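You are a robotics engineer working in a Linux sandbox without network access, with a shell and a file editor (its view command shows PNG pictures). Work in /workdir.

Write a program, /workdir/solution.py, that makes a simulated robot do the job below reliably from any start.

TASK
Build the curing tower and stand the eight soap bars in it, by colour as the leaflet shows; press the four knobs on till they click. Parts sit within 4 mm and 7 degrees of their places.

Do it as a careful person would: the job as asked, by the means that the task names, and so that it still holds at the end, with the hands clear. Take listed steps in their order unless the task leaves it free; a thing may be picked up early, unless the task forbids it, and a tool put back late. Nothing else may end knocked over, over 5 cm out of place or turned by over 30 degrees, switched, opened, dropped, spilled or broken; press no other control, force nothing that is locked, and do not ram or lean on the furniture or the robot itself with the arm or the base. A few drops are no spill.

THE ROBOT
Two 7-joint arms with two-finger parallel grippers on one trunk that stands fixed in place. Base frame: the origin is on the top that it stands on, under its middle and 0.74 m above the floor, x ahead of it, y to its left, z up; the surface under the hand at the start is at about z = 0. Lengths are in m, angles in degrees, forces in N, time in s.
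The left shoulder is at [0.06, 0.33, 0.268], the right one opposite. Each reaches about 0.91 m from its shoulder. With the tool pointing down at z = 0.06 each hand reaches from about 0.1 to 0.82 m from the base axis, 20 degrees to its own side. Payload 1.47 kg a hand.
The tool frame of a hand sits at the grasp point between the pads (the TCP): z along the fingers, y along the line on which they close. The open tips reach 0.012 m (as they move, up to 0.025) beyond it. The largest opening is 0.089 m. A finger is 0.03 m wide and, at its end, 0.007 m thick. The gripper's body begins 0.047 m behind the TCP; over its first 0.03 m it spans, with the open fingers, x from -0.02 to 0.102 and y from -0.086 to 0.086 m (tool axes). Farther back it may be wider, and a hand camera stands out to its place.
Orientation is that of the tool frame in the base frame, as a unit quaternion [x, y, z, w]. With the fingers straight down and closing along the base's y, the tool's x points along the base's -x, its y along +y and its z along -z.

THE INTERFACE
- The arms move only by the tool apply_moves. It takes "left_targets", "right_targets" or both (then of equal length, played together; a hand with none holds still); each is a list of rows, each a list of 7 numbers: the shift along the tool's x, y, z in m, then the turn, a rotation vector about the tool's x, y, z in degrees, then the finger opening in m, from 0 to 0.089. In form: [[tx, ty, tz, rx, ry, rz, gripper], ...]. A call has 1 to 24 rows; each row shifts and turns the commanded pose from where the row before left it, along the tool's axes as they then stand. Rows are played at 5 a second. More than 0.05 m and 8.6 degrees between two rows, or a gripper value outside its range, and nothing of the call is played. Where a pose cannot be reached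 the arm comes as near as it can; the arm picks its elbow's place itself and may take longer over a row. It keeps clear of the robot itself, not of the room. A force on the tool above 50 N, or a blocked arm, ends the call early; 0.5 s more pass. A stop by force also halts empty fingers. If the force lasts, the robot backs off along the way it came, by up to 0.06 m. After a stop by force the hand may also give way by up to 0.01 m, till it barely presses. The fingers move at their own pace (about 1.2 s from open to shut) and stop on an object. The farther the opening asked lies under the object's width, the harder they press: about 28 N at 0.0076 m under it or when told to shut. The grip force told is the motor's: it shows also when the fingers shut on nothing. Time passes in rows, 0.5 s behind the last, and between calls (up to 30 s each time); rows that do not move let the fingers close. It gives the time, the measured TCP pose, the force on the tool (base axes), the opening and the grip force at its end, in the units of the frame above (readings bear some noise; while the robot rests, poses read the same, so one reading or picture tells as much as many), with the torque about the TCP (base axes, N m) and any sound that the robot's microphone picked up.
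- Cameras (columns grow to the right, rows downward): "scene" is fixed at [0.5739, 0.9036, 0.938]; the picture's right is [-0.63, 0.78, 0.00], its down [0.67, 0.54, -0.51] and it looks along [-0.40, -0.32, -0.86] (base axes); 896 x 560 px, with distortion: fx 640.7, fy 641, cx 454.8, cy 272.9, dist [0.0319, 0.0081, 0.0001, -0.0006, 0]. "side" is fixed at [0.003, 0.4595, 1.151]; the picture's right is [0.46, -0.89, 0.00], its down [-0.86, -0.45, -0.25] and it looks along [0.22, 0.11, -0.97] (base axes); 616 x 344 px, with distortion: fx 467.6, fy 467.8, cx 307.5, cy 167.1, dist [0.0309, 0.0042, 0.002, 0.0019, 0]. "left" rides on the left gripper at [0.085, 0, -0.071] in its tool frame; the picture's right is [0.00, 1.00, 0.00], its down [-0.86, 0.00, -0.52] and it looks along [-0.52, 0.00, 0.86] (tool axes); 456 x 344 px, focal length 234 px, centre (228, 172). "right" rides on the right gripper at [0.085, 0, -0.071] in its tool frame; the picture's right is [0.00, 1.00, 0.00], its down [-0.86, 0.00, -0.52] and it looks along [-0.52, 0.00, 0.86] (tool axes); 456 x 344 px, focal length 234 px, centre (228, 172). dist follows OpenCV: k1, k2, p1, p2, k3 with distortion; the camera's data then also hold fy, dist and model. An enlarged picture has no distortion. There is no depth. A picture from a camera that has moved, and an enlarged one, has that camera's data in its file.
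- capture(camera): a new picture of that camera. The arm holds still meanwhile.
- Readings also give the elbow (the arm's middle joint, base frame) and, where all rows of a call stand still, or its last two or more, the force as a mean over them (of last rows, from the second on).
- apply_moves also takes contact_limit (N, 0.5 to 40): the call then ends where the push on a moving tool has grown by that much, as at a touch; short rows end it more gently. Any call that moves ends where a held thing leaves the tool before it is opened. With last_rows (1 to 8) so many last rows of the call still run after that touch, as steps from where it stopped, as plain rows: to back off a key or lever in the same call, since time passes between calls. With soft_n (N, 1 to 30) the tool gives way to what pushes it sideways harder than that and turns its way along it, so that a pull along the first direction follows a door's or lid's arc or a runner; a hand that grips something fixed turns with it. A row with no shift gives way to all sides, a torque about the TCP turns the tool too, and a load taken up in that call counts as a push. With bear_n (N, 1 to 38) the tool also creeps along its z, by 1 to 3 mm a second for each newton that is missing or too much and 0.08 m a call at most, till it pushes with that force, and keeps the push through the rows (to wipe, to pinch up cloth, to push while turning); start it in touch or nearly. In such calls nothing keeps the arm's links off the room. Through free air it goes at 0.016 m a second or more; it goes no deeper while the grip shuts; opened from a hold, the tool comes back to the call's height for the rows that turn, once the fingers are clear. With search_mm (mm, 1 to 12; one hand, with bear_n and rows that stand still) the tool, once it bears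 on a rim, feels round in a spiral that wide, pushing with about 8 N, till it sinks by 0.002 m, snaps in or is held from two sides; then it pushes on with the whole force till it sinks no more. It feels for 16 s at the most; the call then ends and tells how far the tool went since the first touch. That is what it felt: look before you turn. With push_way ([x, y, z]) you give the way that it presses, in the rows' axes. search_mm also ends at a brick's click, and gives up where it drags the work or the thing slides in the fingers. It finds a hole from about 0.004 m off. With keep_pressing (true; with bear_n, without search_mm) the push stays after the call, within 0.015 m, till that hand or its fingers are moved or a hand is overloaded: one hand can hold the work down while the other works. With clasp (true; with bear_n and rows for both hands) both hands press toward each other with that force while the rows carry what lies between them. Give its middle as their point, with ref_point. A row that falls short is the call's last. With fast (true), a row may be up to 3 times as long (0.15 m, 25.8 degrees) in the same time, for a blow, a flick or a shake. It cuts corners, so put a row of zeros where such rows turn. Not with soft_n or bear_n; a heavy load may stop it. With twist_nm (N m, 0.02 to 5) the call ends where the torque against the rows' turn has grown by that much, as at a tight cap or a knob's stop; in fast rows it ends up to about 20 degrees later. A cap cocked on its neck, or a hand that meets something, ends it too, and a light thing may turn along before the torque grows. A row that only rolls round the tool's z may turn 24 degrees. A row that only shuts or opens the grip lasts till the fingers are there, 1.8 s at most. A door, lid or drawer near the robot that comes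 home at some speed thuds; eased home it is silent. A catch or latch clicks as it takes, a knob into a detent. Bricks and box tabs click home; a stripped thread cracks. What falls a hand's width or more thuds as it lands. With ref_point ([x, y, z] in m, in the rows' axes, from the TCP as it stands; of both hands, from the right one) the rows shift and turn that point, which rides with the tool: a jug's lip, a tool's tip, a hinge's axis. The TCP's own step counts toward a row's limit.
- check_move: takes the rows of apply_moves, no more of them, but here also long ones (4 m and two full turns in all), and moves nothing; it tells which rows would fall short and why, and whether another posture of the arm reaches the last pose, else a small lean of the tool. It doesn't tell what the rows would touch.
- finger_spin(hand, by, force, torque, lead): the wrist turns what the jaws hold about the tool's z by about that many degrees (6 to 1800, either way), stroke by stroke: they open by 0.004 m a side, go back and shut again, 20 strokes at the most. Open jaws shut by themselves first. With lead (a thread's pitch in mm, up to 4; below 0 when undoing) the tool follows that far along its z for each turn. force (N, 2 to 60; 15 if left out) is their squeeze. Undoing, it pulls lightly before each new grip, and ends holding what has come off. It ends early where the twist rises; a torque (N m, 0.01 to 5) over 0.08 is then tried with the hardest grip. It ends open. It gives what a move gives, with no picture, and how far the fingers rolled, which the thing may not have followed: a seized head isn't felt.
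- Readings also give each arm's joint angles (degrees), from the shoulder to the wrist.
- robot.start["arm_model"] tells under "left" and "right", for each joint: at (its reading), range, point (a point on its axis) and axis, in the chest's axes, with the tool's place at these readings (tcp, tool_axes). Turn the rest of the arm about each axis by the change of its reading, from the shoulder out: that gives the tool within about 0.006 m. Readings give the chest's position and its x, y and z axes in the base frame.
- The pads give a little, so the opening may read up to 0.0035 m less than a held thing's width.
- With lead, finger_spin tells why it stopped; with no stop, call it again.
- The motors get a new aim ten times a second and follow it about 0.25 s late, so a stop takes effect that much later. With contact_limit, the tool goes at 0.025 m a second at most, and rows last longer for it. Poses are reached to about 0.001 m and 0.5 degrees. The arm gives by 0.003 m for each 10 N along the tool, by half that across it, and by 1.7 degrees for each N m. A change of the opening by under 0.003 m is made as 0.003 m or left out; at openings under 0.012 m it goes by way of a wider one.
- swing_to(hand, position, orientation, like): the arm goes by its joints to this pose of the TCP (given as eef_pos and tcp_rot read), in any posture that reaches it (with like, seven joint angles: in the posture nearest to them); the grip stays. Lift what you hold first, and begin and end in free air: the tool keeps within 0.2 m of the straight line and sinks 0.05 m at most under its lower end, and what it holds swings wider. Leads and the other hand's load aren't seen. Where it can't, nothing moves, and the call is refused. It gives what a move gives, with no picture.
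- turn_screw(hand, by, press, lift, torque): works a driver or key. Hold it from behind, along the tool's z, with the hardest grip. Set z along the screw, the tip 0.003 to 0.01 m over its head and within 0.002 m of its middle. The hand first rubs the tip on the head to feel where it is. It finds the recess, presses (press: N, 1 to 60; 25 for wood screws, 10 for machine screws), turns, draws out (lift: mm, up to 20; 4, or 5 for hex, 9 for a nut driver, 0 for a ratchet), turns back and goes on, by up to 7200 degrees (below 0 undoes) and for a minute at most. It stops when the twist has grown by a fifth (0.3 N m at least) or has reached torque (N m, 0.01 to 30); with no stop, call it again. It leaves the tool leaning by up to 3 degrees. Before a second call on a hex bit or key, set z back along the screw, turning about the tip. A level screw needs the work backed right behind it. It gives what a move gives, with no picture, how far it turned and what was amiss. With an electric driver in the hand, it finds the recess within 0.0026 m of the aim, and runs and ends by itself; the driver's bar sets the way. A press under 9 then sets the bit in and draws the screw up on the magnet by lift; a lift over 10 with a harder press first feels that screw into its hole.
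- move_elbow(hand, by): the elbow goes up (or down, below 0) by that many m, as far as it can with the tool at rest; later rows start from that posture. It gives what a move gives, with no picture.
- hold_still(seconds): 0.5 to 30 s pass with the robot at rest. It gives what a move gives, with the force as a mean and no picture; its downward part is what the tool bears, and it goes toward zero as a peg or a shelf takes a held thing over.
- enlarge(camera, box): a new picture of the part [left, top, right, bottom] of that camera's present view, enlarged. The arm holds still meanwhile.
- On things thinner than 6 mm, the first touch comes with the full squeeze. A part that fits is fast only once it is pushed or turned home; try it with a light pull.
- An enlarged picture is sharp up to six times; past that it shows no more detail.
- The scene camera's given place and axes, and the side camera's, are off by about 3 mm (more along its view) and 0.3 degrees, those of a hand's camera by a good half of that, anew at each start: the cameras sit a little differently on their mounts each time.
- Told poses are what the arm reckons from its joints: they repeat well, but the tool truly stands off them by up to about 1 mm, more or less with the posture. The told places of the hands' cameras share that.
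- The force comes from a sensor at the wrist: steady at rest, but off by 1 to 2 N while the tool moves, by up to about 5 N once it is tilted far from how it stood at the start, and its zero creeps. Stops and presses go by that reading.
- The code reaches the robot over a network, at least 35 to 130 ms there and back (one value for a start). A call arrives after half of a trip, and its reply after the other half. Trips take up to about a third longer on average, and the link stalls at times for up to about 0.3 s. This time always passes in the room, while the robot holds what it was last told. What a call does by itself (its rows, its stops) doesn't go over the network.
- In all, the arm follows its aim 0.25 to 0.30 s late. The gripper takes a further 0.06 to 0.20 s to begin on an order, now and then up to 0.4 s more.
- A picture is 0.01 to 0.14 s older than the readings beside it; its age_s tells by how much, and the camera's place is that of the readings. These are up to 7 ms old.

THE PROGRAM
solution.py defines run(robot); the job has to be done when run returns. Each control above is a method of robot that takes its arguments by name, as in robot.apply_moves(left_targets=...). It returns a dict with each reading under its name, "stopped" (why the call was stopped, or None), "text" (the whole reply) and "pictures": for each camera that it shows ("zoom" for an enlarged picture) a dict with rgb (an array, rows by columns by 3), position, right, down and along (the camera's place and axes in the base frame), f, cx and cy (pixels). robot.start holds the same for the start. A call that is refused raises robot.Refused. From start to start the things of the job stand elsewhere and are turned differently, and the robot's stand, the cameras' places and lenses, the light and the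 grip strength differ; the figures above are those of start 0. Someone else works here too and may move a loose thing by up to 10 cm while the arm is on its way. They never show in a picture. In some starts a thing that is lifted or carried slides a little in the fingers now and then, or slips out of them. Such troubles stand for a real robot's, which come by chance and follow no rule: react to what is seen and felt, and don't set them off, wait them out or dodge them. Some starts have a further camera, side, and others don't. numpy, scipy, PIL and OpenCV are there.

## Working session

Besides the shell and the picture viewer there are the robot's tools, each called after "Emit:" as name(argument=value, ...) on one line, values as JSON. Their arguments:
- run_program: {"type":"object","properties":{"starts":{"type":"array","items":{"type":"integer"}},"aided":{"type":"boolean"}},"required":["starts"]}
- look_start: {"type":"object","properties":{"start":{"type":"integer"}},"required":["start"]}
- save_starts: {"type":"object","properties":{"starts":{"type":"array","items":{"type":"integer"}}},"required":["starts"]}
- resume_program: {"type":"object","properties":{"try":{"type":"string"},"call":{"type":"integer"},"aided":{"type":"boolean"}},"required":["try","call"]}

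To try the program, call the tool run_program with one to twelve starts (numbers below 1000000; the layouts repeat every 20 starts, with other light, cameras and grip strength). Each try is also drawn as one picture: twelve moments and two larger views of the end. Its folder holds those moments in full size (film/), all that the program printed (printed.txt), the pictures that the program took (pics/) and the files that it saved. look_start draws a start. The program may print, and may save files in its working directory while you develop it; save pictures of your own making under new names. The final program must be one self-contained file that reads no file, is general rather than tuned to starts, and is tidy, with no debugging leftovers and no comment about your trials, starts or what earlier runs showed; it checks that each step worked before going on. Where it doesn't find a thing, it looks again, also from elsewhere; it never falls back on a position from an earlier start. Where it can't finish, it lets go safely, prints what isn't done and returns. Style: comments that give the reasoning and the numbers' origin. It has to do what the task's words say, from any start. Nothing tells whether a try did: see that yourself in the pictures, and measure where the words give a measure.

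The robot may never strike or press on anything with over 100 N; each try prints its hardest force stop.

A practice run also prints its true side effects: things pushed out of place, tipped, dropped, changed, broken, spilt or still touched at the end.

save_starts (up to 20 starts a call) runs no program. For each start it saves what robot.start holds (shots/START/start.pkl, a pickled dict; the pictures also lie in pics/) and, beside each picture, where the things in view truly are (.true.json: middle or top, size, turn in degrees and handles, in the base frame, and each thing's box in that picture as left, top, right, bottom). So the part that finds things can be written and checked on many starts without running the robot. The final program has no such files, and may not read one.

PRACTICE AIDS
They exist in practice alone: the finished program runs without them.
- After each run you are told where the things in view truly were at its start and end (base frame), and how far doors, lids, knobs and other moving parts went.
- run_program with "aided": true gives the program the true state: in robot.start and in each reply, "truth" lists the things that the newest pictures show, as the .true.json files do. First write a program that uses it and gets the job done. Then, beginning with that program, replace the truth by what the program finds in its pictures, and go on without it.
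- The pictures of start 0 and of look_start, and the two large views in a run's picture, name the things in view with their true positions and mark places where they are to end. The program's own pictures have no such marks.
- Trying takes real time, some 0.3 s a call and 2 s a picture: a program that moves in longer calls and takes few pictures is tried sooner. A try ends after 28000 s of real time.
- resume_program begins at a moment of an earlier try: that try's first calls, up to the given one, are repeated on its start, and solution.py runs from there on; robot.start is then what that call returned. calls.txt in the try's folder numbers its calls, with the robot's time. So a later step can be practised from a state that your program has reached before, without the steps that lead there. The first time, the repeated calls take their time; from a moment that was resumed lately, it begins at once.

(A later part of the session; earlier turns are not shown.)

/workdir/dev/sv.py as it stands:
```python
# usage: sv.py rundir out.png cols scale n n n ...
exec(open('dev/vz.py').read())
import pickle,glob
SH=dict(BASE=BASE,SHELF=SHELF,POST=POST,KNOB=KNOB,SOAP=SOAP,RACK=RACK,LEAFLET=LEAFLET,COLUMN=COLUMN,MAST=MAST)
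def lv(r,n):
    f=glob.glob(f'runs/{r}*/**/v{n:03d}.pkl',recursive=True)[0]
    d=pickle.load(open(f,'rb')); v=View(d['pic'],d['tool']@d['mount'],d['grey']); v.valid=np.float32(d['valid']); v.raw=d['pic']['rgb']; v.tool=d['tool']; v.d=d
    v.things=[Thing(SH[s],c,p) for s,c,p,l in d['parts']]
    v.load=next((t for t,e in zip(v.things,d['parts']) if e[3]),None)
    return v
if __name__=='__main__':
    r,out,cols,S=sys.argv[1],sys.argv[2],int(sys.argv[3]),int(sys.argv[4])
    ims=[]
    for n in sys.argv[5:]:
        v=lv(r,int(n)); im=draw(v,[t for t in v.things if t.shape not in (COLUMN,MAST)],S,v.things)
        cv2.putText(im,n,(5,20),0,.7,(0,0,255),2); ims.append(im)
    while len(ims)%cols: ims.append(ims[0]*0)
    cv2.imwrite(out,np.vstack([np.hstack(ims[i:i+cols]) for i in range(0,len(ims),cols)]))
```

Emit:
run_program(starts=[0,21,22,23], aided=true)

```text
start 0: the program ran to its end; ended at 946 s after 868 calls; force stops 0; side effects: none; picture: runs/017_start0/film.png
truly, at the start (base frame, m): tower base middle [0.215, 0.5, 0.017], turned -90.0 degrees; slatted shelf middle [0.359, 0.511, 0.019], turned -97.0 degrees; tower post middle [0.24, 0.306, 0.066], turned -90.0 degrees; tower post middle [0.24, 0.254, 0.066], turned -90.0 degrees; tower post middle [0.24, 0.202, 0.066], turned -90.0 degrees; tower post middle [0.24, 0.15, 0.066], turned -90.0 degrees; purple soap bar middle [0.098, 0.617, 0.024], turned -63.0 degrees; green soap bar middle [0.368, 0.701, 0.024], turned -133.0 degrees; green soap bar middle [0.071, 0.744, 0.024], turned 135.0 degrees; purple soap bar middle [0.39, 0.781, 0.024], turned 155.0 degrees; yellow soap bar middle [0.179, 0.754, 0.024], turned -112.0 degrees; pink soap bar middle [0.268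, 0.84, 0.024], turned -87.0 degrees; pink soap bar middle [0.159, 0.687, 0.024], turned -115.0 degrees; yellow soap bar middle [0.251, 0.658, 0.024], turned -89.0 degrees; post knob middle [0.09, 0.446, 0.012], turned 23.0 degrees; post knob middle [0.34, 0.319, 0.012], turned -11.0 degrees
truly, at the end (base frame, m): tower base middle [0.215, 0.5, 0.017], turned -90.0 degrees; slatted shelf middle [0.215, 0.5, 0.123], turned -90.0 degrees; tower post middle [0.246, 0.392, 0.072], turned -37.0 degrees; tower post middle [0.184, 0.392, 0.072], turned -45.0 degrees; tower post middle [0.246, 0.608, 0.072], turned 1.0 degrees; tower post middle [0.184, 0.608, 0.072], turned 42.0 degrees; purple soap bar middle [0.215, 0.434, 0.041], turned -90.0 degrees; green soap bar middle [0.215, 0.476, 0.041], turned -90.0 degrees; green soap bar middle [0.215, 0.524, 0.041], turned 90.0 degrees; purple soap bar middle [0.215, 0.566, 0.041], turned 90.0 degrees; yellow soap bar middle [0.215, 0.434, 0.137], turned 90.0 degrees; pink soap bar middle [0.215, 0.476, 0.137], turned -90.0 degrees; pink soap bar middle [0.215, 0.525, 0.137], turned -90.0 degrees; yellow soap bar middle [0.215, 0.566, 0.137], turned -90.0 degrees; post knob middle [0.184, 0.608, 0.132], turned -22.0 degrees; post knob middle [0.184, 0.392, 0.132], turned -11.0 degrees
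 0.01
  [v69 t=823 cpu=147] TRUE [-0.1  1.9 -0.1] tilt 0
  load score 0.96 shift [-0.2  0.2  0. ] turn 0.0
  tower score 0.68 shift [-0.3  0.6 -0.1] turn -0.02
  touch at [-0.3  0.4 -0.5]
  [v70 t=834 cpu=149]
  tower score 0.73 shift [ 0.4 -0.1 -0.1] turn 0.07
  seated score 0.51 off [ 0.3 -1.1 -0.1] [-0.4  0.1  0.2]
== pink bar [-0.024  0.   ]
  take left at [0.268 0.84  0.024] width 0.056 tool [ 0.  0. 42.] tilt 0
  [v71 t=844 cpu=151]
  review pink 0.00 share 1.00 score 0.98 moved [0.1 0.3]
  [v72 t=857 cpu=152] TRUE [-0.1  0.2  0.3] tilt 0
  load score 0.92 shift [ 0.7 -0.7  0. ] turn -0.7
  tower score 0.86 shift [ 0.  -0.4 -0.2] turn 0.02
  [v73 t=861 cpu=153] TRUE [-0.5  1.2 -0.2] tilt 0
  load score 0.96 shift [ 0.1 -0.2 -0. ] turn -0.1
  tower score 0.85 shift [ 0.1 -0.2 -0.2] turn 0.00
  touch at [-0.1  0.2 -0.3]
  [v74 t=871 cpu=154]
  tower score 0.74 shift [-0.1  0.7 -0. ] turn 0.02
  seated score 0.93 off [-0.1  0.1 -0.1] [ 0.2 -0.1  0. ]
== pink bar [0.024 0.   ]
  take left at [0.159 0.687 0.024] width 0.056 tool [-8.  0. 42.] tilt 0
  [v75 t=879 cpu=156]
  review yellow 0.10 share 1.00 score 0.68 moved [ 0.1 -0.6]
  review pink 0.00 share 1.00 score 0.97 moved [-1.1 -0.3]
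  [v76 t=890 cpu=156] TRUE [-0.1  1.4  0.4] tilt 0
  load score 0.94 shift [ 1.1 -0.2  0. ] turn -0.2
  tower score 0.84 shift [0.2 0.3 0.2] turn -0.04
  [v77 t=895 cpu=157] TRUE [-1.3  1.4 -0.2] tilt 0
  load score 0.94 shift [ 0. -0.  0.] turn 0.0
  tower score 0.67 shift [-0.1 -0.5  0.1] turn 0.06
  touch at [ 0.3  0.5 -0.8]
  [v78 t=906 cpu=160]
  tower score 0.70 shift [ 0.1  0.4 -0. ] turn -0.05
  seated score 0.71 off [-0.3 -0.1 -0.1] [-0.1 -0.1 -0. ]
== yellow bar [0.066 0.   ]
  take left at [0.251 0.657 0.024] width 0.056 tool [-6.  0. 44.] tilt 15
  [v79 t=915 cpu=162]
  review yellow 0.00 share 1.00 score 0.76 moved [-0.   0.3]
  [v80 t=927 cpu=163] TRUE [-0.7  0.5  0.3] tilt 0
  load score 1.00 shift [-0.1 -0.4 -0. ] turn -0.1
  tower score 0.79 shift [ 0.1 -0.2  0. ] turn -0.11
  [v81 t=932 cpu=164] TRUE [-0.6  0.8  0.3] tilt 0
  load score 0.98 shift [ 0.2 -0.3  0. ] turn -0.1
  tower score 0.79 shift [-0.1 -0.4  0.2] turn 0.09
  touch at [ 0.4 -0.4 -0.2]
  [v82 t=942 cpu=166]
  tower score 0.78 shift [-0.2  0.9 -0. ] turn 0.03
  seated score 0.54 off [-1.   1.4  2.3] [-1.9  0.3 -0.6]
The tower is complete.

start 21: the program ran to its end; ended at 1897 s after 892 calls; force stops 1, the hardest at 50 N; side effects: none; picture: runs/017_start21/film.png
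truly, at the start (base frame, m): tower base middle [0.213, 0.293, 0.017], turned -92.0 degrees; slatted shelf middle [0.375, 0.29, 0.019], turned 106.0 degrees; tower post middle [0.21, 0.114, 0.066], turned -82.0 degrees; tower post middle [0.217, 0.062, 0.066], turned -82.0 degrees; tower post middle [0.224, 0.011, 0.066], turned -82.0 degrees; tower post middle [0.231, -0.041, 0.066], turned -82.0 degrees; purple soap bar middle [0.003, 0.429, 0.024], turned 44.0 degrees; green soap bar middle [0.364, 0.49, 0.024], turned -72.0 degrees; green soap bar middle [0.061, 0.516, 0.024], turned 137.0 degrees; purple soap bar middle [0.321, 0.558, 0.024], turned -56.0 degrees; yellow soap bar middle [0.198, 0.49, 0.024], turned -83.0 degrees; pink soap bar middle [0.372, 0.638, 0.024], turned 66.0 degrees; pink soap bar middle [0.17, 0.549, 0.024], turned -73.0 degrees; yellow soap bar middle [0.279, 0.461, 0.024], turned -94.0 degrees; post knob middle [0.417, 0.117, 0.012], turned 23.0 degrees; post knob middle [0.295, -0.048, 0.012], turned 150.0 degrees
truly, at the end (base frame, m): tower base middle [0.213, 0.293, 0.017], turned -92.0 degrees; slatted shelf middle [0.355, 0.26, 0.019], turned 105.0 degrees; tower post middle [0.21, 0.114, 0.066], turned -82.0 degrees; tower post middle [0.217, 0.062, 0.066], turned -82.0 degrees; tower post middle [0.224, 0.011, 0.066], turned -82.0 degrees; tower post middle [0.231, -0.041, 0.066], turned -82.0 degrees; purple soap bar middle [0.003, 0.429, 0.024], turned 44.0 degrees; green soap bar middle [0.211, 0.269, 0.041], turned 88.0 degrees; green soap bar middle [0.213, 0.318, 0.041], turned 88.0 degrees; purple soap bar middle [0.21, 0.228, 0.041], turned 88.0 degrees; yellow soap bar middle [0.198, 0.49, 0.024], turned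 -83.0 degrees; pink soap bar middle [0.372, 0.638, 0.024], turned 66.0 degrees; pink soap bar middle [0.17, 0.549, 0.024], turned -73.0 degrees; yellow soap bar middle [0.279, 0.461, 0.024], turned -94.0 degrees; post knob middle [0.417, 0.117, 0.012], turned 23.0 degrees; post knob middle [0.295, -0.048, 0.012], turned 150.0 degrees
 [-3.5  1.7]
  review yellow 0.11 share 1.00 score 0.92 moved [-0.  -2.4]
  review pink 0.15 share 1.00 score 0.95 moved [-0.5  0.6]
  [v118 t=1696 cpu=713]
  review brown 0.03 share 0.72 score 0.72 moved [0.  1.1]
  review brown 0.06 share 0.77 score 0.45 moved [-0.6  1.8]
  review brown 0.07 share 0.71 score 0.73 moved [-0.9  0.2]
  review white 0.12 share 1.00 score 1.00 moved [-0.2 -0.6]
  review white 0.14 share 1.00 score 0.71 moved [-2.4 -1.1]
  [v119 t=1713 cpu=721]
  review yellow 0.16 share 0.53 score 0.82 moved [ 1.7 -1.9]
  review pink 0.18 share 1.00 score 0.96 moved [ 1.  -1.1]
  review pink 0.10 share 1.00 score 0.96 moved [-1.1  0.1]
  [v120 t=1730 cpu=728]
  review white 0.13 share 1.00 score 0.67 moved [-2.3  6.2]
  [v121 t=1746 cpu=734]
  review pink 0.20 share 0.51 score 0.83 moved [ 1.6 -1.2]
  [v122 t=1764 cpu=739]
  review brown 0.17 share 0.77 score 0.90 moved [-0.1 -2.3]
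  review white 0.11 share 1.00 score 0.60 moved [ 0.5 -1.1]
  review white 0.10 share 1.00 score 0.76 moved [-0.2 -1.5]
  review white 0.03 share 1.00 score 0.74 moved [-0.3 -1.4]
  [v123 t=1779 cpu=745]
  review pink 0.02 share 1.00 score 0.98 moved [-0.2 -0.5]
  [v124 t=1798 cpu=751]
  review white 0.14 share 1.00 score 0.58 moved [0.9 2.4]
  [v125 t=1817 cpu=756]
green bar: a swing was refused: it found no way there; nothing moved
  [v126 t=1850 cpu=769]
  review yellow 0.18 share 1.00 score 0.95 moved [3.3 1.1]
  [v127 t=1859 cpu=774]
  review yellow 0.16 share 0.75 score 0.77 moved [1.1 3.1]
  review yellow 0.16 share 1.00 score 0.94 moved [-0.1  0.5]
  review wood 0.18 share 0.83 score 0.93 moved [ 2.2 -0.9]
  [v128 t=1869 cpu=780]
  review brown 0.16 share 0.77 score 0.90 moved [ 1.9 -1.1]
  review brown 0.11 share 0.76 score 0.91 moved [2.2 0.6]
  review brown 0.06 share 0.74 score 0.87 moved [ 1.7 -0.3]
  review white 0.12 share 1.00 score 1.00 moved [ 4.  -6.9]
  review wood 0.19 share 0.85 score 0.94 moved [0.7 0.7]
  [v129 t=1889 cpu=787]
  review purple 0.20 share 1.00 score 0.66 moved [-1.2  0.6]
  review yellow 0.01 share 1.00 score 0.84 moved [-0.9 -2.1]
  review yellow 0.09 share 1.00 score 0.91 moved [-1.5 -2.4]
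  review pink 0.06 share 1.00 score 0.93 moved [-1.3  1.5]
Not done: green bar, purple bar, post, post, post, post, shelf, knob, knob, knob, knob, yellow bar, pink bar, pink bar, yellow bar

start 22: the program ran to its end; ended at 261 s after 156 calls; force stops 0; side effects: none; picture: runs/017_start22/film.png
truly, at the start (base frame, m): tower base middle [0.203, 0.412, 0.017], turned -93.0 degrees; slatted shelf middle [0.369, 0.382, 0.019], turned -98.0 degrees; tower post middle [0.25, 0.213, 0.066], turned -83.0 degrees; tower post middle [0.257, 0.162, 0.066], turned -83.0 degrees; tower post middle [0.263, 0.11, 0.066], turned -83.0 degrees; tower post middle [0.269, 0.058, 0.066], turned -83.0 degrees; purple soap bar middle [0.081, 0.511, 0.024], turned 31.0 degrees; green soap bar middle [0.377, 0.618, 0.024], turned -109.0 degrees; green soap bar middle [0.213, 0.693, 0.024], turned -173.0 degrees; purple soap bar middle [0.298, 0.623, 0.024], turned -95.0 degrees; yellow soap bar middle [0.085, 0.612, 0.024], turned -79.0 degrees; pink soap bar middle [0.371, 0.712, 0.024], turned -65.0 degrees; pink soap bar middle [0.14, 0.692, 0.024], turned 98.0 degrees; yellow soap bar middle [0.201, 0.601, 0.024], turned 55.0 degrees; post knob middle [0.159, 0.114, 0.012], turned 142.0 degrees; post knob middle [0.075, 0.185, 0.012], turned -177.0 degrees
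truly, at the end (base frame, m): tower base middle [0.203, 0.412, 0.017], turned -93.0 degrees; slatted shelf middle [0.369, 0.382, 0.019], turned -98.0 degrees; tower post middle [0.25, 0.213, 0.066], turned -83.0 degrees; tower post middle [0.257, 0.162, 0.066], turned -83.0 degrees; tower post middle [0.263, 0.11, 0.066], turned -83.0 degrees; tower post middle [0.269, 0.058, 0.066], turned -83.0 degrees; purple soap bar middle [0.2, 0.346, 0.041], turned -93.0 degrees; green soap bar middle [0.38, 0.114, 0.011], turned -106.0 degrees; green soap bar middle [0.202, 0.388, 0.041], turned -93.0 degrees; purple soap bar middle [0.298, 0.623, 0.024], turned -95.0 degrees; yellow soap bar middle [0.085, 0.612, 0.024], turned -79.0 degrees; pink soap bar middle [0.371, 0.712, 0.024], turned -65.0 degrees; pink soap bar middle [0.14, 0.692, 0.024], turned 98.0 degrees; yellow soap bar middle [0.201, 0.601, 0.024], turned 55.0 degrees; post knob middle [0.159, 0.114, 0.012], turned 142.0 degrees; post knob middle [0.075, 0.185, 0.012], turned -177.0 degrees
] tilt 15
  [v13 t=118 cpu=34]
  review purple 0.08 share 1.00 score 0.99 moved [-0.3  0.2]
  review green 0.00 share 1.00 score 0.97 moved [ 0.6 -0.1]
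  review pink 0.09 share 1.00 score 0.87 moved [0.4 0.2]
    stopped apply_moves stopped in row 3 (left hand): the held thing left the tool; the commanded pose is now the measured one
green bar: the part slipped out of the fingers
  [v14 t=131 cpu=34]
  review purple 0.08 share 1.00 score 0.81 moved [ 0.4 -0.5]
  review green 0.18 share 0.68 score 0.86 moved [ 0.4 -0.1]
  review yellow 0.18 share 1.00 score 0.93 moved [ 0.2 -0. ]
  review pink 0.10 share 1.00 score 0.93 moved [0.4 0. ]
found green [0.385 0.616 0.024] up -1.0 score 0.94
  take left at [0.213 0.693 0.024] width 0.022 tool [ 0.  7. 51.] tilt 15
  [v15 t=143 cpu=40]
  review green 0.00 share 1.00 score 0.93 moved [-0.5  0.3]
  review yellow 0.09 share 0.54 score 0.53 moved [-0.9 -0.3]
  review pink 0.07 share 1.00 score 0.78 moved [-0.5  0.1]
  [v16 t=155 cpu=40] TRUE [-0.5  0.7 -0.4] tilt 0
  load score 0.97 shift [ 0.7 -0.1  0. ] turn 0.2
  tower score 0.91 shift [ 0.9  0.1 -0.1] turn 0.39
  [v17 t=159 cpu=41] TRUE [-0.6  0.8 -0.7] tilt 0
  load score 0.93 shift [ 0.1 -0.1  0. ] turn 0.3
  tower score 0.96 shift [-0.4  0.   0. ] turn -0.09
  touch at [ 0.2  0.5 -0.5]
  [v18 t=171 cpu=42]
  tower score 0.76 shift [-0.6 -0.2  0. ] turn -0.18
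  seated score 0.58 off [-0.  -0.1 -0.2] [ 0.4 -0.  -0. ]
== green bar [0.024 0.   ]
  take left at [0.385 0.616 0.024] width 0.056 tool [16.  0.  7.] tilt 45
  [v19 t=179 cpu=43]
  review purple 0.09 share 1.00 score 0.82 moved [-2.  -0.6]
  review green 0.00 share 1.00 score 0.57 moved [ 1.1 -1.3]
  [v20 t=197 cpu=43] TRUE [-0.4 -1.2 -0.4] tilt 90
  load score 0.77 shift [2.6 0.4 0. ] turn -0.2
  [v21 t=205 cpu=44]
  review white 0.10 share 1.00 score 0.73 moved [-0.6 -0.1]
  review green 0.00 share 1.00 score 0.65 moved [ 1.1 -0.4]
green bar: the hand cannot get at the part
green bar: the hand cannot get at the part
green bar: the hand cannot get at the part
green bar: the hand cannot get at the part
green bar: the hand cannot get at the part
green bar: the hand cannot get at the part
green bar: the hand cannot get at the part
Not done: green bar, purple bar, post, post, post, post, shelf, knob, knob, knob, knob, yellow bar, pink bar, pink bar, yellow bar

start 23: the program ran to its end; ended at 800 s after 389 calls; force stops 0; side effects: none; picture: runs/017_start23/film.png
truly, at the start (base frame, m): tower base middle [0.224, 0.396, 0.017], turned 84.0 degrees; slatted shelf middle [0.385, 0.509, 0.019], turned 89.0 degrees; tower post middle [0.201, 0.209, 0.066], turned -96.0 degrees; tower post middle [0.195, 0.157, 0.066], turned -96.0 degrees; tower post middle [0.19, 0.105, 0.066], turned -96.0 degrees; tower post middle [0.184, 0.054, 0.066], turned -96.0 degrees; purple soap bar middle [0.02, 0.497, 0.024], turned -121.0 degrees; green soap bar middle [0.2, 0.681, 0.024], turned -101.0 degrees; green soap bar middle [0.179, 0.748, 0.024], turned 3.0 degrees; purple soap bar middle [0.319, 0.668, 0.024], turned -88.0 degrees; yellow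 soap bar middle [0.102, 0.565, 0.024], turned -99.0 degrees; pink soap bar middle [0.29, 0.73, 0.024], turned -55.0 degrees; pink soap bar middle [0.131, 0.667, 0.024], turned -1.0 degrees; yellow soap bar middle [0.258, 0.58, 0.024], turned -121.0 degrees; post knob middle [0.259, 0.223, 0.012], turned 54.0 degrees; post knob middle [0.321, 0.297, 0.012], turned 2.0 degrees
truly, at the end (base frame, m): tower base middle [0.224, 0.396, 0.017], turned 84.0 degrees; slatted shelf middle [0.385, 0.509, 0.019], turned 89.0 degrees; tower post middle [0.201, 0.209, 0.066], turned -96.0 degrees; tower post middle [0.195, 0.157, 0.066], turned -96.0 degrees; tower post middle [0.19, 0.105, 0.066], turned -96.0 degrees; tower post middle [0.184, 0.054, 0.066], turned -96.0 degrees; purple soap bar middle [0.216, 0.331, 0.041], turned 84.0 degrees; green soap bar middle [0.22, 0.372, 0.041], turned 84.0 degrees; green soap bar middle [0.224, 0.433, 0.035], turned 172.0 degrees; purple soap bar middle [0.319, 0.668, 0.024], turned -88.0 degrees; yellow soap bar middle [0.102, 0.565, 0.024], turned -99.0 degrees; pink soap bar middle [0.29, 0.73, 0.024], turned -55.0 degrees; pink soap bar middle [0.131, 0.667, 0.024], turned -1.0 degrees; yellow soap bar middle [0.258, 0.58, 0.024], turned -121.0 degrees; post knob middle [0.259, 0.223, 0.012], turned 54.0 degrees; post knob middle [0.321, 0.297, 0.012], turned 2.0 degrees
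 1.00 moved [-0.4  0.5]
  [v58 t=679 cpu=266]
  review wood 0.19 share 0.68 score 0.93 moved [-0.3 -0.4]
  review yellow 0.11 share 1.00 score 0.96 moved [-1.2  1.2]
  review yellow 0.11 share 0.89 score 0.88 moved [-1.2  1.3]
  review pink 0.19 share 1.00 score 0.85 moved [-0.5  0.6]
  [v59 t=693 cpu=275]
  review brown 0.06 share 0.73 score 0.95 moved [-0.2 -0. ]
  review brown 0.12 share 0.75 score 0.74 moved [-0.5  0.1]
  review brown 0.01 share 0.74 score 0.86 moved [-0.1 -0. ]
  review brown 0.04 share 0.77 score 0.71 moved [0.4 0.2]
  review white 0.10 share 1.00 score 1.00 moved [-0.6  0.1]
  review white 0.19 share 1.00 score 0.99 moved [0.2 0.3]
  review white 0.08 share 1.00 score 0.46 moved [4.3 7. ]
  review white 0.18 share 1.00 score 0.63 moved [0.2 8.4]
  [v60 t=709 cpu=283]
  review yellow 0.12 share 1.00 score 0.91 moved [ 2.4 -0.5]
  [v61 t=724 cpu=289]
  review brown 0.20 share 0.67 score 0.83 moved [0.3 0.3]
  review brown 0.19 share 0.66 score 0.69 moved [6.8 5.1]
found green [0.165 0.461 0.024] up 1.0 score 0.47
  take left at [0.165 0.461 0.024] width 0.022 tool [ -0. -16.  51.] tilt 15
  [v62 t=743 cpu=298]
  review green 0.00 share 1.00 score 0.02 moved [ 2.  -5.6]
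green bar: the part is not where it was seen
  [v63 t=749 cpu=299]
  review yellow 0.15 share 1.00 score 0.95 moved [ 0.7 -0. ]
  review yellow 0.12 share 1.00 score 0.86 moved [-0.9  0.4]
  [v64 t=758 cpu=305]
  review wood 0.19 share 0.90 score 0.96 moved [ 0.9 -0.6]
  review yellow 0.11 share 1.00 score 0.96 moved [ 0.1 -0.3]
  review yellow 0.12 share 1.00 score 0.90 moved [-0.6 -0.4]
  review pink 0.19 share 1.00 score 0.93 moved [ 0.5 -0. ]
  [v65 t=769 cpu=311]
  review white 0.13 share 1.00 score 0.77 moved [ 0.4 -0.9]
  review white 0.13 share 1.00 score 0.90 moved [ 0.1 -9. ]
  [v66 t=782 cpu=319]
  review yellow 0.13 share 1.00 score 0.89 moved [1.5 0.1]
  [v67 t=792 cpu=325]
  review purple 0.13 share 1.00 score 0.81 moved [-0.4  0.3]
  review yellow 0.10 share 1.00 score 0.89 moved [-0.4 -0.2]
  review yellow 0.12 share 1.00 score 0.92 moved [-2.2 -1. ]
  review pink 0.13 share 1.00 score 0.94 moved [-0.6  0.4]
  review pink 0.06 share 1.00 score 0.98 moved [-0.7 -0.1]
Not done: green bar, green bar, purple bar, post, post, post, post, shelf, knob, knob, knob, knob, yellow bar, pink bar, pink bar, yellow bar
```

```bash
cd /workdir; cat > dev/pp.sh <<'E'
#!/bin/bash
# brief view of a run's prints
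f=$(ls -d runs/$1*)/dbg.txt; [ -f $f ] || f=$(ls -d runs/$1*)/printed.txt
grep -v 'review\|^$' $f | sed 's/  */ /g; s/\[ /[/g; s/ \]/]/g; s/ cpu=[0-9]*//; s/score //; s/shift //; s/; the commanded.*//' | awk '{ if ($0 ~ /^ /) printf "%s |", $0; else printf "\n%s", $0 }' | cut -c1-${2:-700}
E
chmod +x dev/pp.sh; for s in 21 23; do dev/pp.sh 017_start$s | tail -n +19 | head -32; echo; echo; done; grep -h 'TRUE' runs/017*/printed.txt | awk -F'TRUE' '{print $2}' | tr -d '[]' | awk '($1>2||$1<-2||$2>2.5||$2<-2.5||$5>1){print}'
```

```text
found pink [0.17 0.549 0.024] up 1.0 0.94
== purple bar [-0.066 0.] take left at [0.321 0.558 0.024] width 0.022 tool [0. 7. 51.] tilt 15 | [v7 t=63] | [v8 t=76] TRUE [0.8 0.4 0.2] tilt 0 | load 0.98 [0.7 -0.4 -0.1] turn -0.0 | tower 0.80 [1.1 -0.4 -0.1] turn 0.08 | [v9 t=80] TRUE [-0. 0.3 0.4] tilt 0 | load 0.96 [0.1 -0.1 0.] turn 0.3 | tower 0.97 [0.2 0. -0.1] turn -0.25 | touch at [-0.1 0.2 0.] | [v10 t=91] | tower 0.82 [-0. 0.5 0.1] turn -0.26 | seated 0.59 off [-0.1 -0.2 0.2] [1.2 -0. 0.2] |
== green bar [-0.024 0.] take left at [0.364 0.49 0.024] width 0.022 tool [0. 7. 51.] tilt 15 | [v11 t=98] | [v12 t=111] TRUE [0.6 0.3 0.1] tilt 0 | load 0.95 [0.5 -0.2 -0.1] turn 0.0 | tower 0.87 [-0.1 -0.6 -0.1] turn 0.46 | [v13 t=115] TRUE [-0.5 1. -0.3] tilt 0 | load 0.95 [0.3 -0.1 0.] turn 0.2 | tower 0.88 [-0.2 0. -0.] turn -0.08 | touch at [0.1 -0.1 -0.4] | [v14 t=127] | tower 0.79 [0.4 0.2 0.9] turn -0.21 | seated 0.56 off [0.1 -0.6 -0.2] [1.1 0. 0.1] |
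== green bar [0.024 0.] take left at [0.061 0.517 0.024] width 0.022 tool [0. 7. 51.] tilt 15 | [v15 t=136] | [v16 t=146] TRUE [0.4 0.5 0.4] tilt 0 | load 0.98 [0.7 -0.6 -0.1] turn -0.1 | tower 0.92 [-0.4 -0.2 -0.5] turn 0.21 | [v17 t=150] TRUE [-1. 0.8 -0.4] tilt 0 | load 0.97 [0.2 -0.1 -0.] turn 0.4 | tower 0.92 [0.1 0.1 -0.3] turn -0.04 | touch at [-0.5 0.1 -0.7] | [v18 t=161] | tower 0.75 [-1.2 0.1 -0.] turn -0.08 | seated 0.30 off [-0.1 -0.3 -0.2] [0.3 -0. -0.] |
green bar: the part is not in its seat [v19 t=167] |
found wood [0.354 0.26 0.008] up 1.0 0.95 [v20 t=179] | [v21 t=188] | [v22 t=198] | [v23 t=209] | [v24 t=220] | [v25 t=229] | [v26 t=239] | [v27 t=250] | [v28 t=260] | [v29 t=271] | [v30 t=282] | [v31 t=298] | [v32 t=308] | [v33 t=325] | [v34 t=347] | [v35 t=360] | [v36 t=370] | [v37 t=392] | [v38 t=404] | [v39 t=417] | [v40 t=438] | [v41 t=448] | [v42 t=457] |
green bar: a swing was refused: it found no way there; nothing moved
green bar: a swing was refused: it found no way there; nothing moved [v43 t=514] |
found green [0.159 0.321 0.024] up -1.0 0.45 take left at [0.159 0.321 0.024] width 0.022 tool [0. 18. -8.] tilt 30 | [v44 t=528] |
green bar: the part is not where it was seen [v45 t=534] | [v46 t=543] | [v47 t=552] | [v48 t=572] | [v49 t=581] | [v50 t=590] | [v51 t=599] | [v52 t=618] | [v53 t=631] | [v54 t=642] | [v55 t=655] | [v56 t=670] | [v57 t=688] | [v58 t=707] | [v59 t=724] | [v60 t=742] | [v61 t=759] | [v62 t=784] | [v63 t=805] | [v64 t=825] | [v65 t=846] | stopped swing_to stopped (left hand): the force on the tool passed its limit at 50 N (the readings are from after the stop) |
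green bar: a swing was stopped: stopped (left hand): the force on the tool passed its limit at 50 N (the readings are from after the stop) [v66 t=871] | [v67 t=880] | [v68 t=889] | [v69 t=908] | [v70 t=918] | [v71 t=927] | [v72 t=937] | [v73 t=957] | [v74 t=971] | [v75 t=981] | [v76 t=994] | [v77 t=1012] | [v78 t=1026] | [v79 t=1040] | [v80 t=1056] | [v81 t=1073] | [v82 t=1089] | [v83 t=1108] | [v84 t=1124] | [v85 t=1144] | [v86 t=1164] |
green bar: a swing was refused: it found no way there; nothing moved [v87 t=1195] | [v88 t=1204] | [v89 t=1214] | [v90 t=1234] | [v91 t=1244] | [v92 t=1253] | [v93 t=1263] | [v94 t=1281] | [v95 t=1295] | [v96 t=1307] | [v97 t=1320] | [v98 t=1338] | [v99 t=1352] | [v100 t=1367] | [v101 t=1383] | [v102 t=1401] | [v103 t=1418] | [v104 t=1436] | [v105 t=1453] | [v106 t=1472] | [v107 t=1492] | [v108 t=1522] |
green bar: there is no free way [v109 t=1575] | [v110 t=1583] | [v111 t=1593] | [v112 t=1614] | [v113 t=1626] | [v114 t=1638] | [v115 t=1652] | [v116 t=1666] | [v117 t=1682] | [v118 t=1696] | [v119 t=1713] | [v120 t=1730] | [v121 t=1746] | [v122 t=1764] | [v123 t=1779] | [v124 t=1798] | [v125 t=1817] |
green bar: a swing was refused: it found no way there; nothing moved [v126 t=1850] | [v127 t=1859] | [v128 t=1869] | [v129 t=1889] |
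Not done: green bar, purple bar, post, post, post, post, shelf, knob, knob, knob, knob, yellow bar, pink bar, pink bar, yellow bar


found pink [0.13 0.666 0.024] up 1.0 0.83
== purple bar [-0.066 0.] take left at [0.02 0.496 0.024] width 0.022 tool [0. 7. 51.] tilt 15 | [v7 t=67] | [v8 t=80] TRUE [0.3 0.1 0.2] tilt 0 | load 0.97 [0.7 -0.7 -0.1] turn -0.1 | tower 0.86 [1. -0.3 -0.4] turn -0.41 | [v9 t=85] TRUE [-0.5 0.4 -0.4] tilt 0 | load 0.98 [0.3 -0.3 0.] turn 0.1 | tower 0.92 [0. 0.6 -0.1] turn -0.00 | touch at [-0.1 0.3 -1.8] | [v10 t=97] | tower 0.85 [0.1 0.3 0.] turn -0.25 | seated 0.56 off [0.1 -0.4 -0.3] [1.3 0. 0.1] |
== green bar [-0.024 0.] take left at [0.199 0.68 0.024] width 0.022 tool [0. 7. 51.] tilt 15 | [v11 t=107] | [v12 t=124] TRUE [0.3 0.9 -0.2] tilt 0 | load 0.95 [1.4 -0. -0.] turn 0.3 | tower 0.87 [-0.3 -0.5 -0.3] turn 0.27 | [v13 t=128] TRUE [-0.9 0.9 -0.2] tilt 0 | load 0.94 [4.4 -0.2 -0.] turn -0.3 | tower 0.93 [0.1 0.1 -0.3] turn 0.09 | touch at [0.2 -0.3 -5.1] | [v14 t=141] | tower 0.73 [-1.3 -0.8 -0.1] turn -0.21 | seated 0.62 off [0.3 1.2 1.1] [5.3 0. -0.1] |
green bar: the part sits askew take left at [0.178 0.747 0.024] width 0.022 tool [0. 7. 51.] tilt 15 | [v15 t=152] | [v16 t=165] TRUE [-0.1 0.7 -0.4] tilt 0 | load 0.93 [0.6 -0.5 -0.] turn -0.1 | tower 0.86 [1.3 0.3 -0.1] turn 0.20 | MISS [4.6 0.6 7.9] | MISS [2.5 -0.2 1.8] |
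green bar: the arm did not get there: None MISS [-6.5 0. -10.1] | [v17 t=174] TRUE [25.2 -1.3 0.4] tilt 10 | load 0.46 [-2.5 0.4 0.] turn 0.4 | tower 0.85 [-0. -0. -0.1] turn 0.04 | MISS [2. 0.2 6.3] | MISS [2.5 -0.4 1.9] |
green bar: the arm did not get there: None MISS [-4. 0.4 -8.7] | [v18 t=182] TRUE [18.6 0.5 0.] tilt 8 | load 0.31 [7.4 0.1 -0.] turn -0.1 | tower 0.84 [0. 0.2 -0.] turn -0.10 | [v19 t=187] TRUE [11.8 1.1 0.2] tilt 8 | load 0.31 [12.1 0.4 -0.] turn 0.4 | tower 0.90 [0.1 -0. 0.1] turn -0.06 | touch at [-0.3 -0.1 3.1] | SEARCH to [1.7 0.9 -2.3] | MISS [-0.8 0.5 -3.2] | [v20 t=218] | tower 0.51 [-1.6 -0.4 0.] turn -0.10 | seated 0.05 off [-0. 0.2 -0.2] [-0.3 -0. 0.] |
green bar: the part is not in its seat [v21 t=224] | [v22 t=234] | [v23 t=244] | [v24 t=254] | [v25 t=264] | [v26 t=275] |
found green [0.154 0.36 0.011] up 0.0 0.60
green bar: the hand cannot get at the part [v27 t=290] | [v28 t=298] | [v29 t=308] | [v30 t=320] | [v31 t=331] | [v32 t=343] | [v33 t=352] | [v34 t=362] | [v35 t=380] | [v36 t=393] | [v37 t=406] | [v38 t=419] |
found green [0.158 0.356 0.028] up 0.0 0.57 take left at [0.158 0.356 0.028] width 0.022 tool [0. 36. 35.] tilt 30 | [v39 t=434] |
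green bar: the part is not where it was seen [v40 t=441] | [v41 t=450] | [v42 t=459] | [v43 t=480] | [v44 t=492] | [v45 t=501] | [v46 t=511] | [v47 t=532] | [v48 t=548] | [v49 t=560] |
found green [0.175 0.47 0.028] up -0.0 0.51 take left at [0.175 0.47 0.028] width 0.022 tool [-0. -27. 50.] tilt 45 | [v50 t=580] |
green bar: the part is not where it was seen [v51 t=592] |
found green [0.145 0.333 0.024] up 1.0 0.53 [v52 t=601] | [v53 t=611] | [v54 t=624] | [v55 t=635] | [v56 t=650] | [v57 t=661] | [v58 t=679] | [v59 t=693] | [v60 t=709] | [v61 t=724] |
found green [0.165 0.461 0.024] up 1.0 0.47 take left at [0.165 0.461 0.024] width 0.022 tool [-0. -16. 51.] tilt 15 | [v62 t=743] |
green bar: the part is not where it was seen [v63 t=749] | [v64 t=758] | [v65 t=769] | [v66 t=782] | [v67 t=792] |
Not done: green bar, green bar, purple bar, post, post, post, post, shelf, knob, knob, knob, knob, yellow bar, pink bar, pink bar, yellow bar


  8.6 -7.6 -0.1 tilt 3
  0.3 -4.5  0.  tilt 21
 -1.3 -6.5 -0.4 tilt 15
 -0.8 -3.5 -0.5 tilt 25
 -1.2  0.6  0.4 tilt 2
 -1.4  0.5  0.5 tilt 2
 -2.6 -0.8  0.  tilt 7
 -1.9  2.7 -0.6 tilt 0
  3.6  1.  -0.3 tilt 0
 -0.4 -1.2 -0.4 tilt 90
 25.2 -1.3  0.4 tilt 10
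 18.6  0.5  0.  tilt 8
 11.8  1.1  0.2 tilt 8
```

```bash
cd /workdir && dev/pp.sh 017_start0 900 | tail -n +19 | sed 's/tower [^|]*|//g; s/take left at//; s/width//' | cut -c1-620 | head -22;  python3 dev/sv.py 017_start21 /tmp/a.png 2 2 10 18; python3 dev/sv.py 017_start23 /tmp/b.png 2 2 13 14; python3 -c "
import cv2,numpy as np; cv2.imwrite('/tmp/a.png',np.vstack([cv2.imread('/tmp/a.png'),cv2.imread('/tmp/b.png')]))"
```

```text
found pink [0.158 0.687 0.024] up 1.0 0.89
== purple bar [-0.066 0.]  [0.098 0.617 0.024]  0.022 tool [-0. -7. 51.] tilt 15 | [v7 t=62] | [v8 t=73] TRUE [-1.1 1.2 -0.3] tilt 0 | load 0.96 [-0.1 -0.3 0.] turn -0.1 |  [v9 t=77] TRUE [-0.1 1.6 0.4] tilt 0 | load 0.89 [0.1 0. 0.] turn -0.2 |  touch at [0.2 0.1 4.4] | SEARCH to [-1.3 0.5 -0.7] | [v10 t=93] |  seated 0.67 off [-0. 0.4 -0.4] [0.2 0.1 0.3] |
== green bar [-0.024 0.]  [0.368 0.7 0.024]  0.022 tool [0. 0. 48.] tilt 0 | [v11 t=100] | [v12 t=113] TRUE [-0.2 -0. -0.4] tilt 0 | load 0.94 [1.1 -0.8 -0.] turn -0.1 |  [v13 t=117] TRUE [-0.9 0.7 -0.3] tilt 0 | load 0.98 [0.5 -0.6 0.] turn -0.1 |  touch at [-0.3 0.3 -1.9] | [v14 t=128] |  seated 0.82 off [0.5 0.1 -0.4] [0.2 0.1 0.] |
== green bar [0.024 0.]  [0.071 0.744 0.024]  0.022 tool [0. 0. 48.] tilt 0 | [v15 t=136] | [v16 t=148] TRUE [-0.2 0.8 0.6] tilt 0 | load 0.97 [0.3 -0.3 0.] turn -0.1 |  [v17 t=152] TRUE [-0.5 1.1 -0.1] tilt 0 | load 0.92 [0.1 -0.1 0.] turn -0.1 |  touch at [0. -0.4 0.1] | [v18 t=162] |  seated 0.44 off [-0.2 -4.4 8.6] [2.7 0.4 1.3] |
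green bar: the part sits askew  [0.219 0.524 0.049]  0.022 tool [0. 0. 48.] tilt 3 | [v19 t=170] | [v20 t=180] TRUE [8.6 -7.6 -0.1] tilt 3 | load 0.73 [9.5 -3.3 -0.] turn -18.3 |  [v21 t=184] TRUE [0.3 -4.5 0.] tilt 21 | load 0.84 [0.1 -0.1 -0.] turn 0.0 |  touch at [0. -0.1 14.3] | SEARCH to [0.8 -0.9 5.1] | MISS [-0.6 -2. -2.1] |
green bar: the part did not go in [v22 t=216] TRUE [-1.3 -6.5 -0.4] tilt 15 | load 0.76 [0.2 -3.2 -0.] turn -10.1 |  [v23 t=221] TRUE [-0.8 -3.5 -0.5] tilt 25 | load 0.82 [0.2 -0.1 -0.] turn -0.1 |  touch at [-0.1 -0.3 8.8] | SEARCH to [-5.6 -1.1 -0.1] | [v24 t=238] |  seated 0.74 off [1.4 -4.3 -1.6] [-23.4 0.3 -0.7] |
green bar: the part sits askew  [0.211 0.522 0.039]  0.056 tool [14. 0. 56.] tilt 28 | [v25 t=246] | [v26 t=261] TRUE [-1.2 0.6 0.4] tilt 2 | load 0.92 [0. 0.2 0.1] turn -0.2 |  [v27 t=266] TRUE [-1.4 0.5 0.5] tilt 2 | load 0.91 [-0.2 -0.1 0.1] turn -0.3 |  touch at [0.7 -0. 3.] | SEARCH to [-1.2 2.7 -1.1] | [v28 t=293] |  seated 0.79 off [-0.2 0.4 -0.5] [-0.4 -0.1 0.] |
== purple bar [0.066 0.]  [0.39 0.781 0.024]  0.022 tool [0. 0. 48.] tilt 0 | [v29 t=302] | [v30 t=313] TRUE [0.1 0.4 0.3] tilt 0 | load 0.94 [-0.2 -0.3 -0.] turn -0.1 |  [v31 t=318] TRUE [-0.6 0.6 0.3] tilt 0 | load 0.90 [0. -0.1 0.1] turn -0.0 |  touch at [0.1 0.3 0.6] | [v32 t=328] |  seated 0.70 off [0.1 -0. -0.2] [-0.5 0. -0.] |
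== post [-0.108 -0.031]  [0.24 0.306 0.066]  0.02 tool [0. 0. 94.] tilt 0 | [v33 t=361] | [v34 t=372] TRUE [-0.6 0.4 -0.1] tilt 0 | load 0.94 [0.3 -0.7 0.] turn -0.4 |  [v35 t=377] TRUE [-0.6 1.3 0.3] tilt 0 | load 0.90 [0.5 2.2 0.] turn 4.3 |  touch at [-0.4 -0.3 20.4] | SEARCH to [2.3 -2.1 19.] | MISS [-2. -2. -3.3] |
post: the part did not go in [v36 t=405] TRUE [-2.6 -0.8 0.] tilt 7 | load 0.83 [-0.9 -3.2 0.1] turn -6.6 |  [v37 t=409] TRUE [-1.9 2.7 -0.6] tilt 0 | load 0.93 [0.2 0. -0.] turn 0.5 |  touch at [-0. 0.2 19.6] | SEARCH to [-0.1 -0.4 -1.1] | [v38 t=422] |  seated 0.90 off [0.2 0.2 -0.4] [-0. -0. -0.] |
== post [-0.108 0.031]  [0.24 0.254 0.066]  0.02 tool [-2. 0. 94.] tilt 8 | [v39 t=428] | [v40 t=439] TRUE [-0.1 1.4 -0.1] tilt 0 | load 0.99 [1. -0.5 0.1] turn -0.0 |  [v41 t=443] TRUE [-0.9 1.9 0.3] tilt 0 | load 0.96 [-0.1 -0.3 0.] turn 0.5 |  touch at [0.4 0.2 19.8] | SEARCH to [0.3 0.7 -0.6] | [v42 t=457] |  seated 0.93 off [0.4 0.1 -0.5] [-0.1 -0. -0.] |
== post [0.108 -0.031]  [0.239 0.202 0.066]  0.02 tool [0. 0. 94.] tilt 0 | [v43 t=463] | [v44 t=476] TRUE [-0.4 0.7 -0.1] tilt 0 | load 0.95 [0.5 -0.5 -0.] turn 0.2 |  [v45 t=480] TRUE [-1.1 1.3 0.] tilt 0 | load 0.95 [0.2 -0.3 0.] turn 0.2 |  touch at [-0.1 0.2 -0.6] | [v46 t=490] |  seated 0.65 off [-0.2 -0.1 -0.6] [0.1 -0.2 0.] |
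== post [0.108 0.031]  [0.24 0.15 0.066]  0.02 tool [0. 0. 94.] tilt 0 | [v47 t=498] | [v48 t=512] TRUE [-1. 1. 0.1] tilt 0 | load 0.99 [0.2 -0.4 0.] turn 0.3 |  [v49 t=517] TRUE [-1.4 1.2 1.1] tilt 0 | load 0.95 [0.3 -0.3 0.] turn 0.5 |  touch at [-0.4 0.5 -0.4] | [v50 t=526] |  seated 0.69 off [0. -0.2 -0.3] [0.2 -0.1 0.] |
== shelf [0. 0.]  [0.358 0.51 0.009]  0.01 tool [0. 0. 44.] tilt 0 | [v51 t=557] | [v52 t=568] TRUE [3.6 1. -0.3] tilt 0 | load 0.72 [3.7 0.5 0.] turn 0.1 |  [v53 t=573] TRUE [-0.6 0.7 -0.3] tilt 0 | load 0.73 [0. 0.1 -0.] turn -0.0 |  touch at [0.1 0.1 0.3] | [v54 t=582] |  seated 0.82 off [-0.1 -0.1 0.] [-0.2 -0.1 -0.] |
== knob [-0.108 -0.031]  [0.294 0.315 0.012]  0.0223 tool [0. 0. 27.] tilt 0 | [v55 t=591] | [v56 t=603] | load 0.82 [1. 0.2 0.1] turn -0.1 |  [v57 t=607] | load 0.78 [0.1 0.2 0.] turn -0.1 |  touch at [0.7 0.1 2.5] | knob top at [0.5 0.1 2.8] tilt 0 | heard snap apply_moves | pressed 20 [3.7 1.1 1.3] | MISS [-3.7 -1.3 -11.5] |
== knob [-0.108 0.031]  [0.339 0.32 0.013]  0.0223 tool [0. 0. 27.] tilt 0 | [v58 t=633] | [v59 t=645] TRUE [1.6 -0.4 -0.3] tilt 0 | load 0.79 [1.2 -0.5 0.1] turn -0.3 |  [v60 t=650] TRUE [0.4 0.9 0.5] tilt 0 | load 0.81 [0.2 0. 0.] turn -0.2 |  touch at [0.6 -0. 2.4] | knob top at [0.5 -0.1 2.5] tilt 0 | heard snap apply_moves | pressed 20 [2.3 1.3 0.8] | MISS [-1.8 -1.5 -10.9] |
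== knob [0.108 -0.031]  [0.185 0.225 0.012]  0.0223 tool [5. 0. 31.] tilt 15 | [v61 t=701] | [v62 t=715] | load 0.72 [0.6 -0.2 0.1] turn -0.1 |  [v63 t=721] | load 0.73 [-0.2 0.2 0.] turn 0.2 |  touch at [0.6 0.4 3.7] | knob top at [0.5 -0.1 2.5] tilt 0 | heard snap apply_moves | pressed 20 [2.6 3.1 1.2] | MISS [-2.7 -2.4 -11.2] |
== knob [0.108 0.031]  [0.09 0.446 0.012]  0.0223 tool [-5. 0. 31.] tilt 23 | [v64 t=760] | [v65 t=772] TRUE [1.5 0.8 0.4] tilt 0 | load 0.83 [1.5 0. 0.] turn 0.2 |  [v66 t=777] TRUE [-0. 1. -0.2] tilt 0 | load 0.77 [0.1 -0.2 0.] turn 0.2 |  touch at [0.3 0.4 1.7] | knob top at [-0.2 -0.3 2.2] tilt 0 | heard snap apply_moves | pressed 20 [1.8 3.4 0.9] | MISS [-2. -3. -11.9] |
== yellow bar [-0.066 0.]  [0.179 0.753 0.024]  0.022 tool [0. 0. 48.] tilt 0 | [v67 t=803] | [v68 t=818] TRUE [-0.1 0.8 -0.3] tilt 0 | load 0.97 [0.4 -0. 0.] turn -0.1 |  [v69 t=823] TRUE [-0.1 1.9 -0.1] tilt 0 | load 0.96 [-0.2 0.2 0.] turn 0.0 |  touch at [-0.3 0.4 -0.5] | [v70 t=834] |  seated 0.51 off [0.3 -1.1 -0.1] [-0.4 0.1 0.2] |
== pink bar [-0.024 0.]  [0.268 0.84 0.024]  0.056 tool [0. 0. 42.] tilt 0 | [v71 t=844] | [v72 t=857] TRUE [-0.1 0.2 0.3] tilt 0 | load 0.92 [0.7 -0.7 0.] turn -0.7 |  [v73 t=861] TRUE [-0.5 1.2 -0.2] tilt 0 | load 0.96 [0.1 -0.2 -0.] turn -0.1 |  touch at [-0.1 0.2 -0.3] | [v74 t=871] |  seated 0.93 off [-0.1 0.1 -0.1] [0.2 -0.1 0.] |
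== pink bar [0.024 0.]  [0.159 0.687 0.024]  0.056 tool [-8. 0. 42.] tilt 0 | [v75 t=879] | [v76 t=890] TRUE [-0.1 1.4 0.4] tilt 0 | load 0.94 [1.1 -0.2 0.] turn -0.2 |  [v77 t=895] TRUE [-1.3 1.4 -0.2] tilt 0 | load 0.94 [0. -0. 0.] turn 0.0 |  touch at [0.3 0.5 -0.8] | [v78 t=906] |  seated 0.71 off [-0.3 -0.1 -0.1] [-0.1 -0.1 -0.] |
== yellow bar [0.066 0.]  [0.251 0.657 0.024]  0.056 tool [-6. 0. 44.] tilt 15 | [v79 t=915] | [v80 t=927] TRUE [-0.7 0.5 0.3] tilt 0 | load 1.00 [-0.1 -0.4 -0.] turn -0.1 |  [v81 t=932] TRUE [-0.6 0.8 0.3] tilt 0 | load 0.98 [0.2 -0.3 0.] turn -0.1 |  touch at [0.4 -0.4 -0.2] | [v82 t=942] |  seated 0.54 off [-1. 1.4 2.3] [-1.9 0.3 -0.6] |
```

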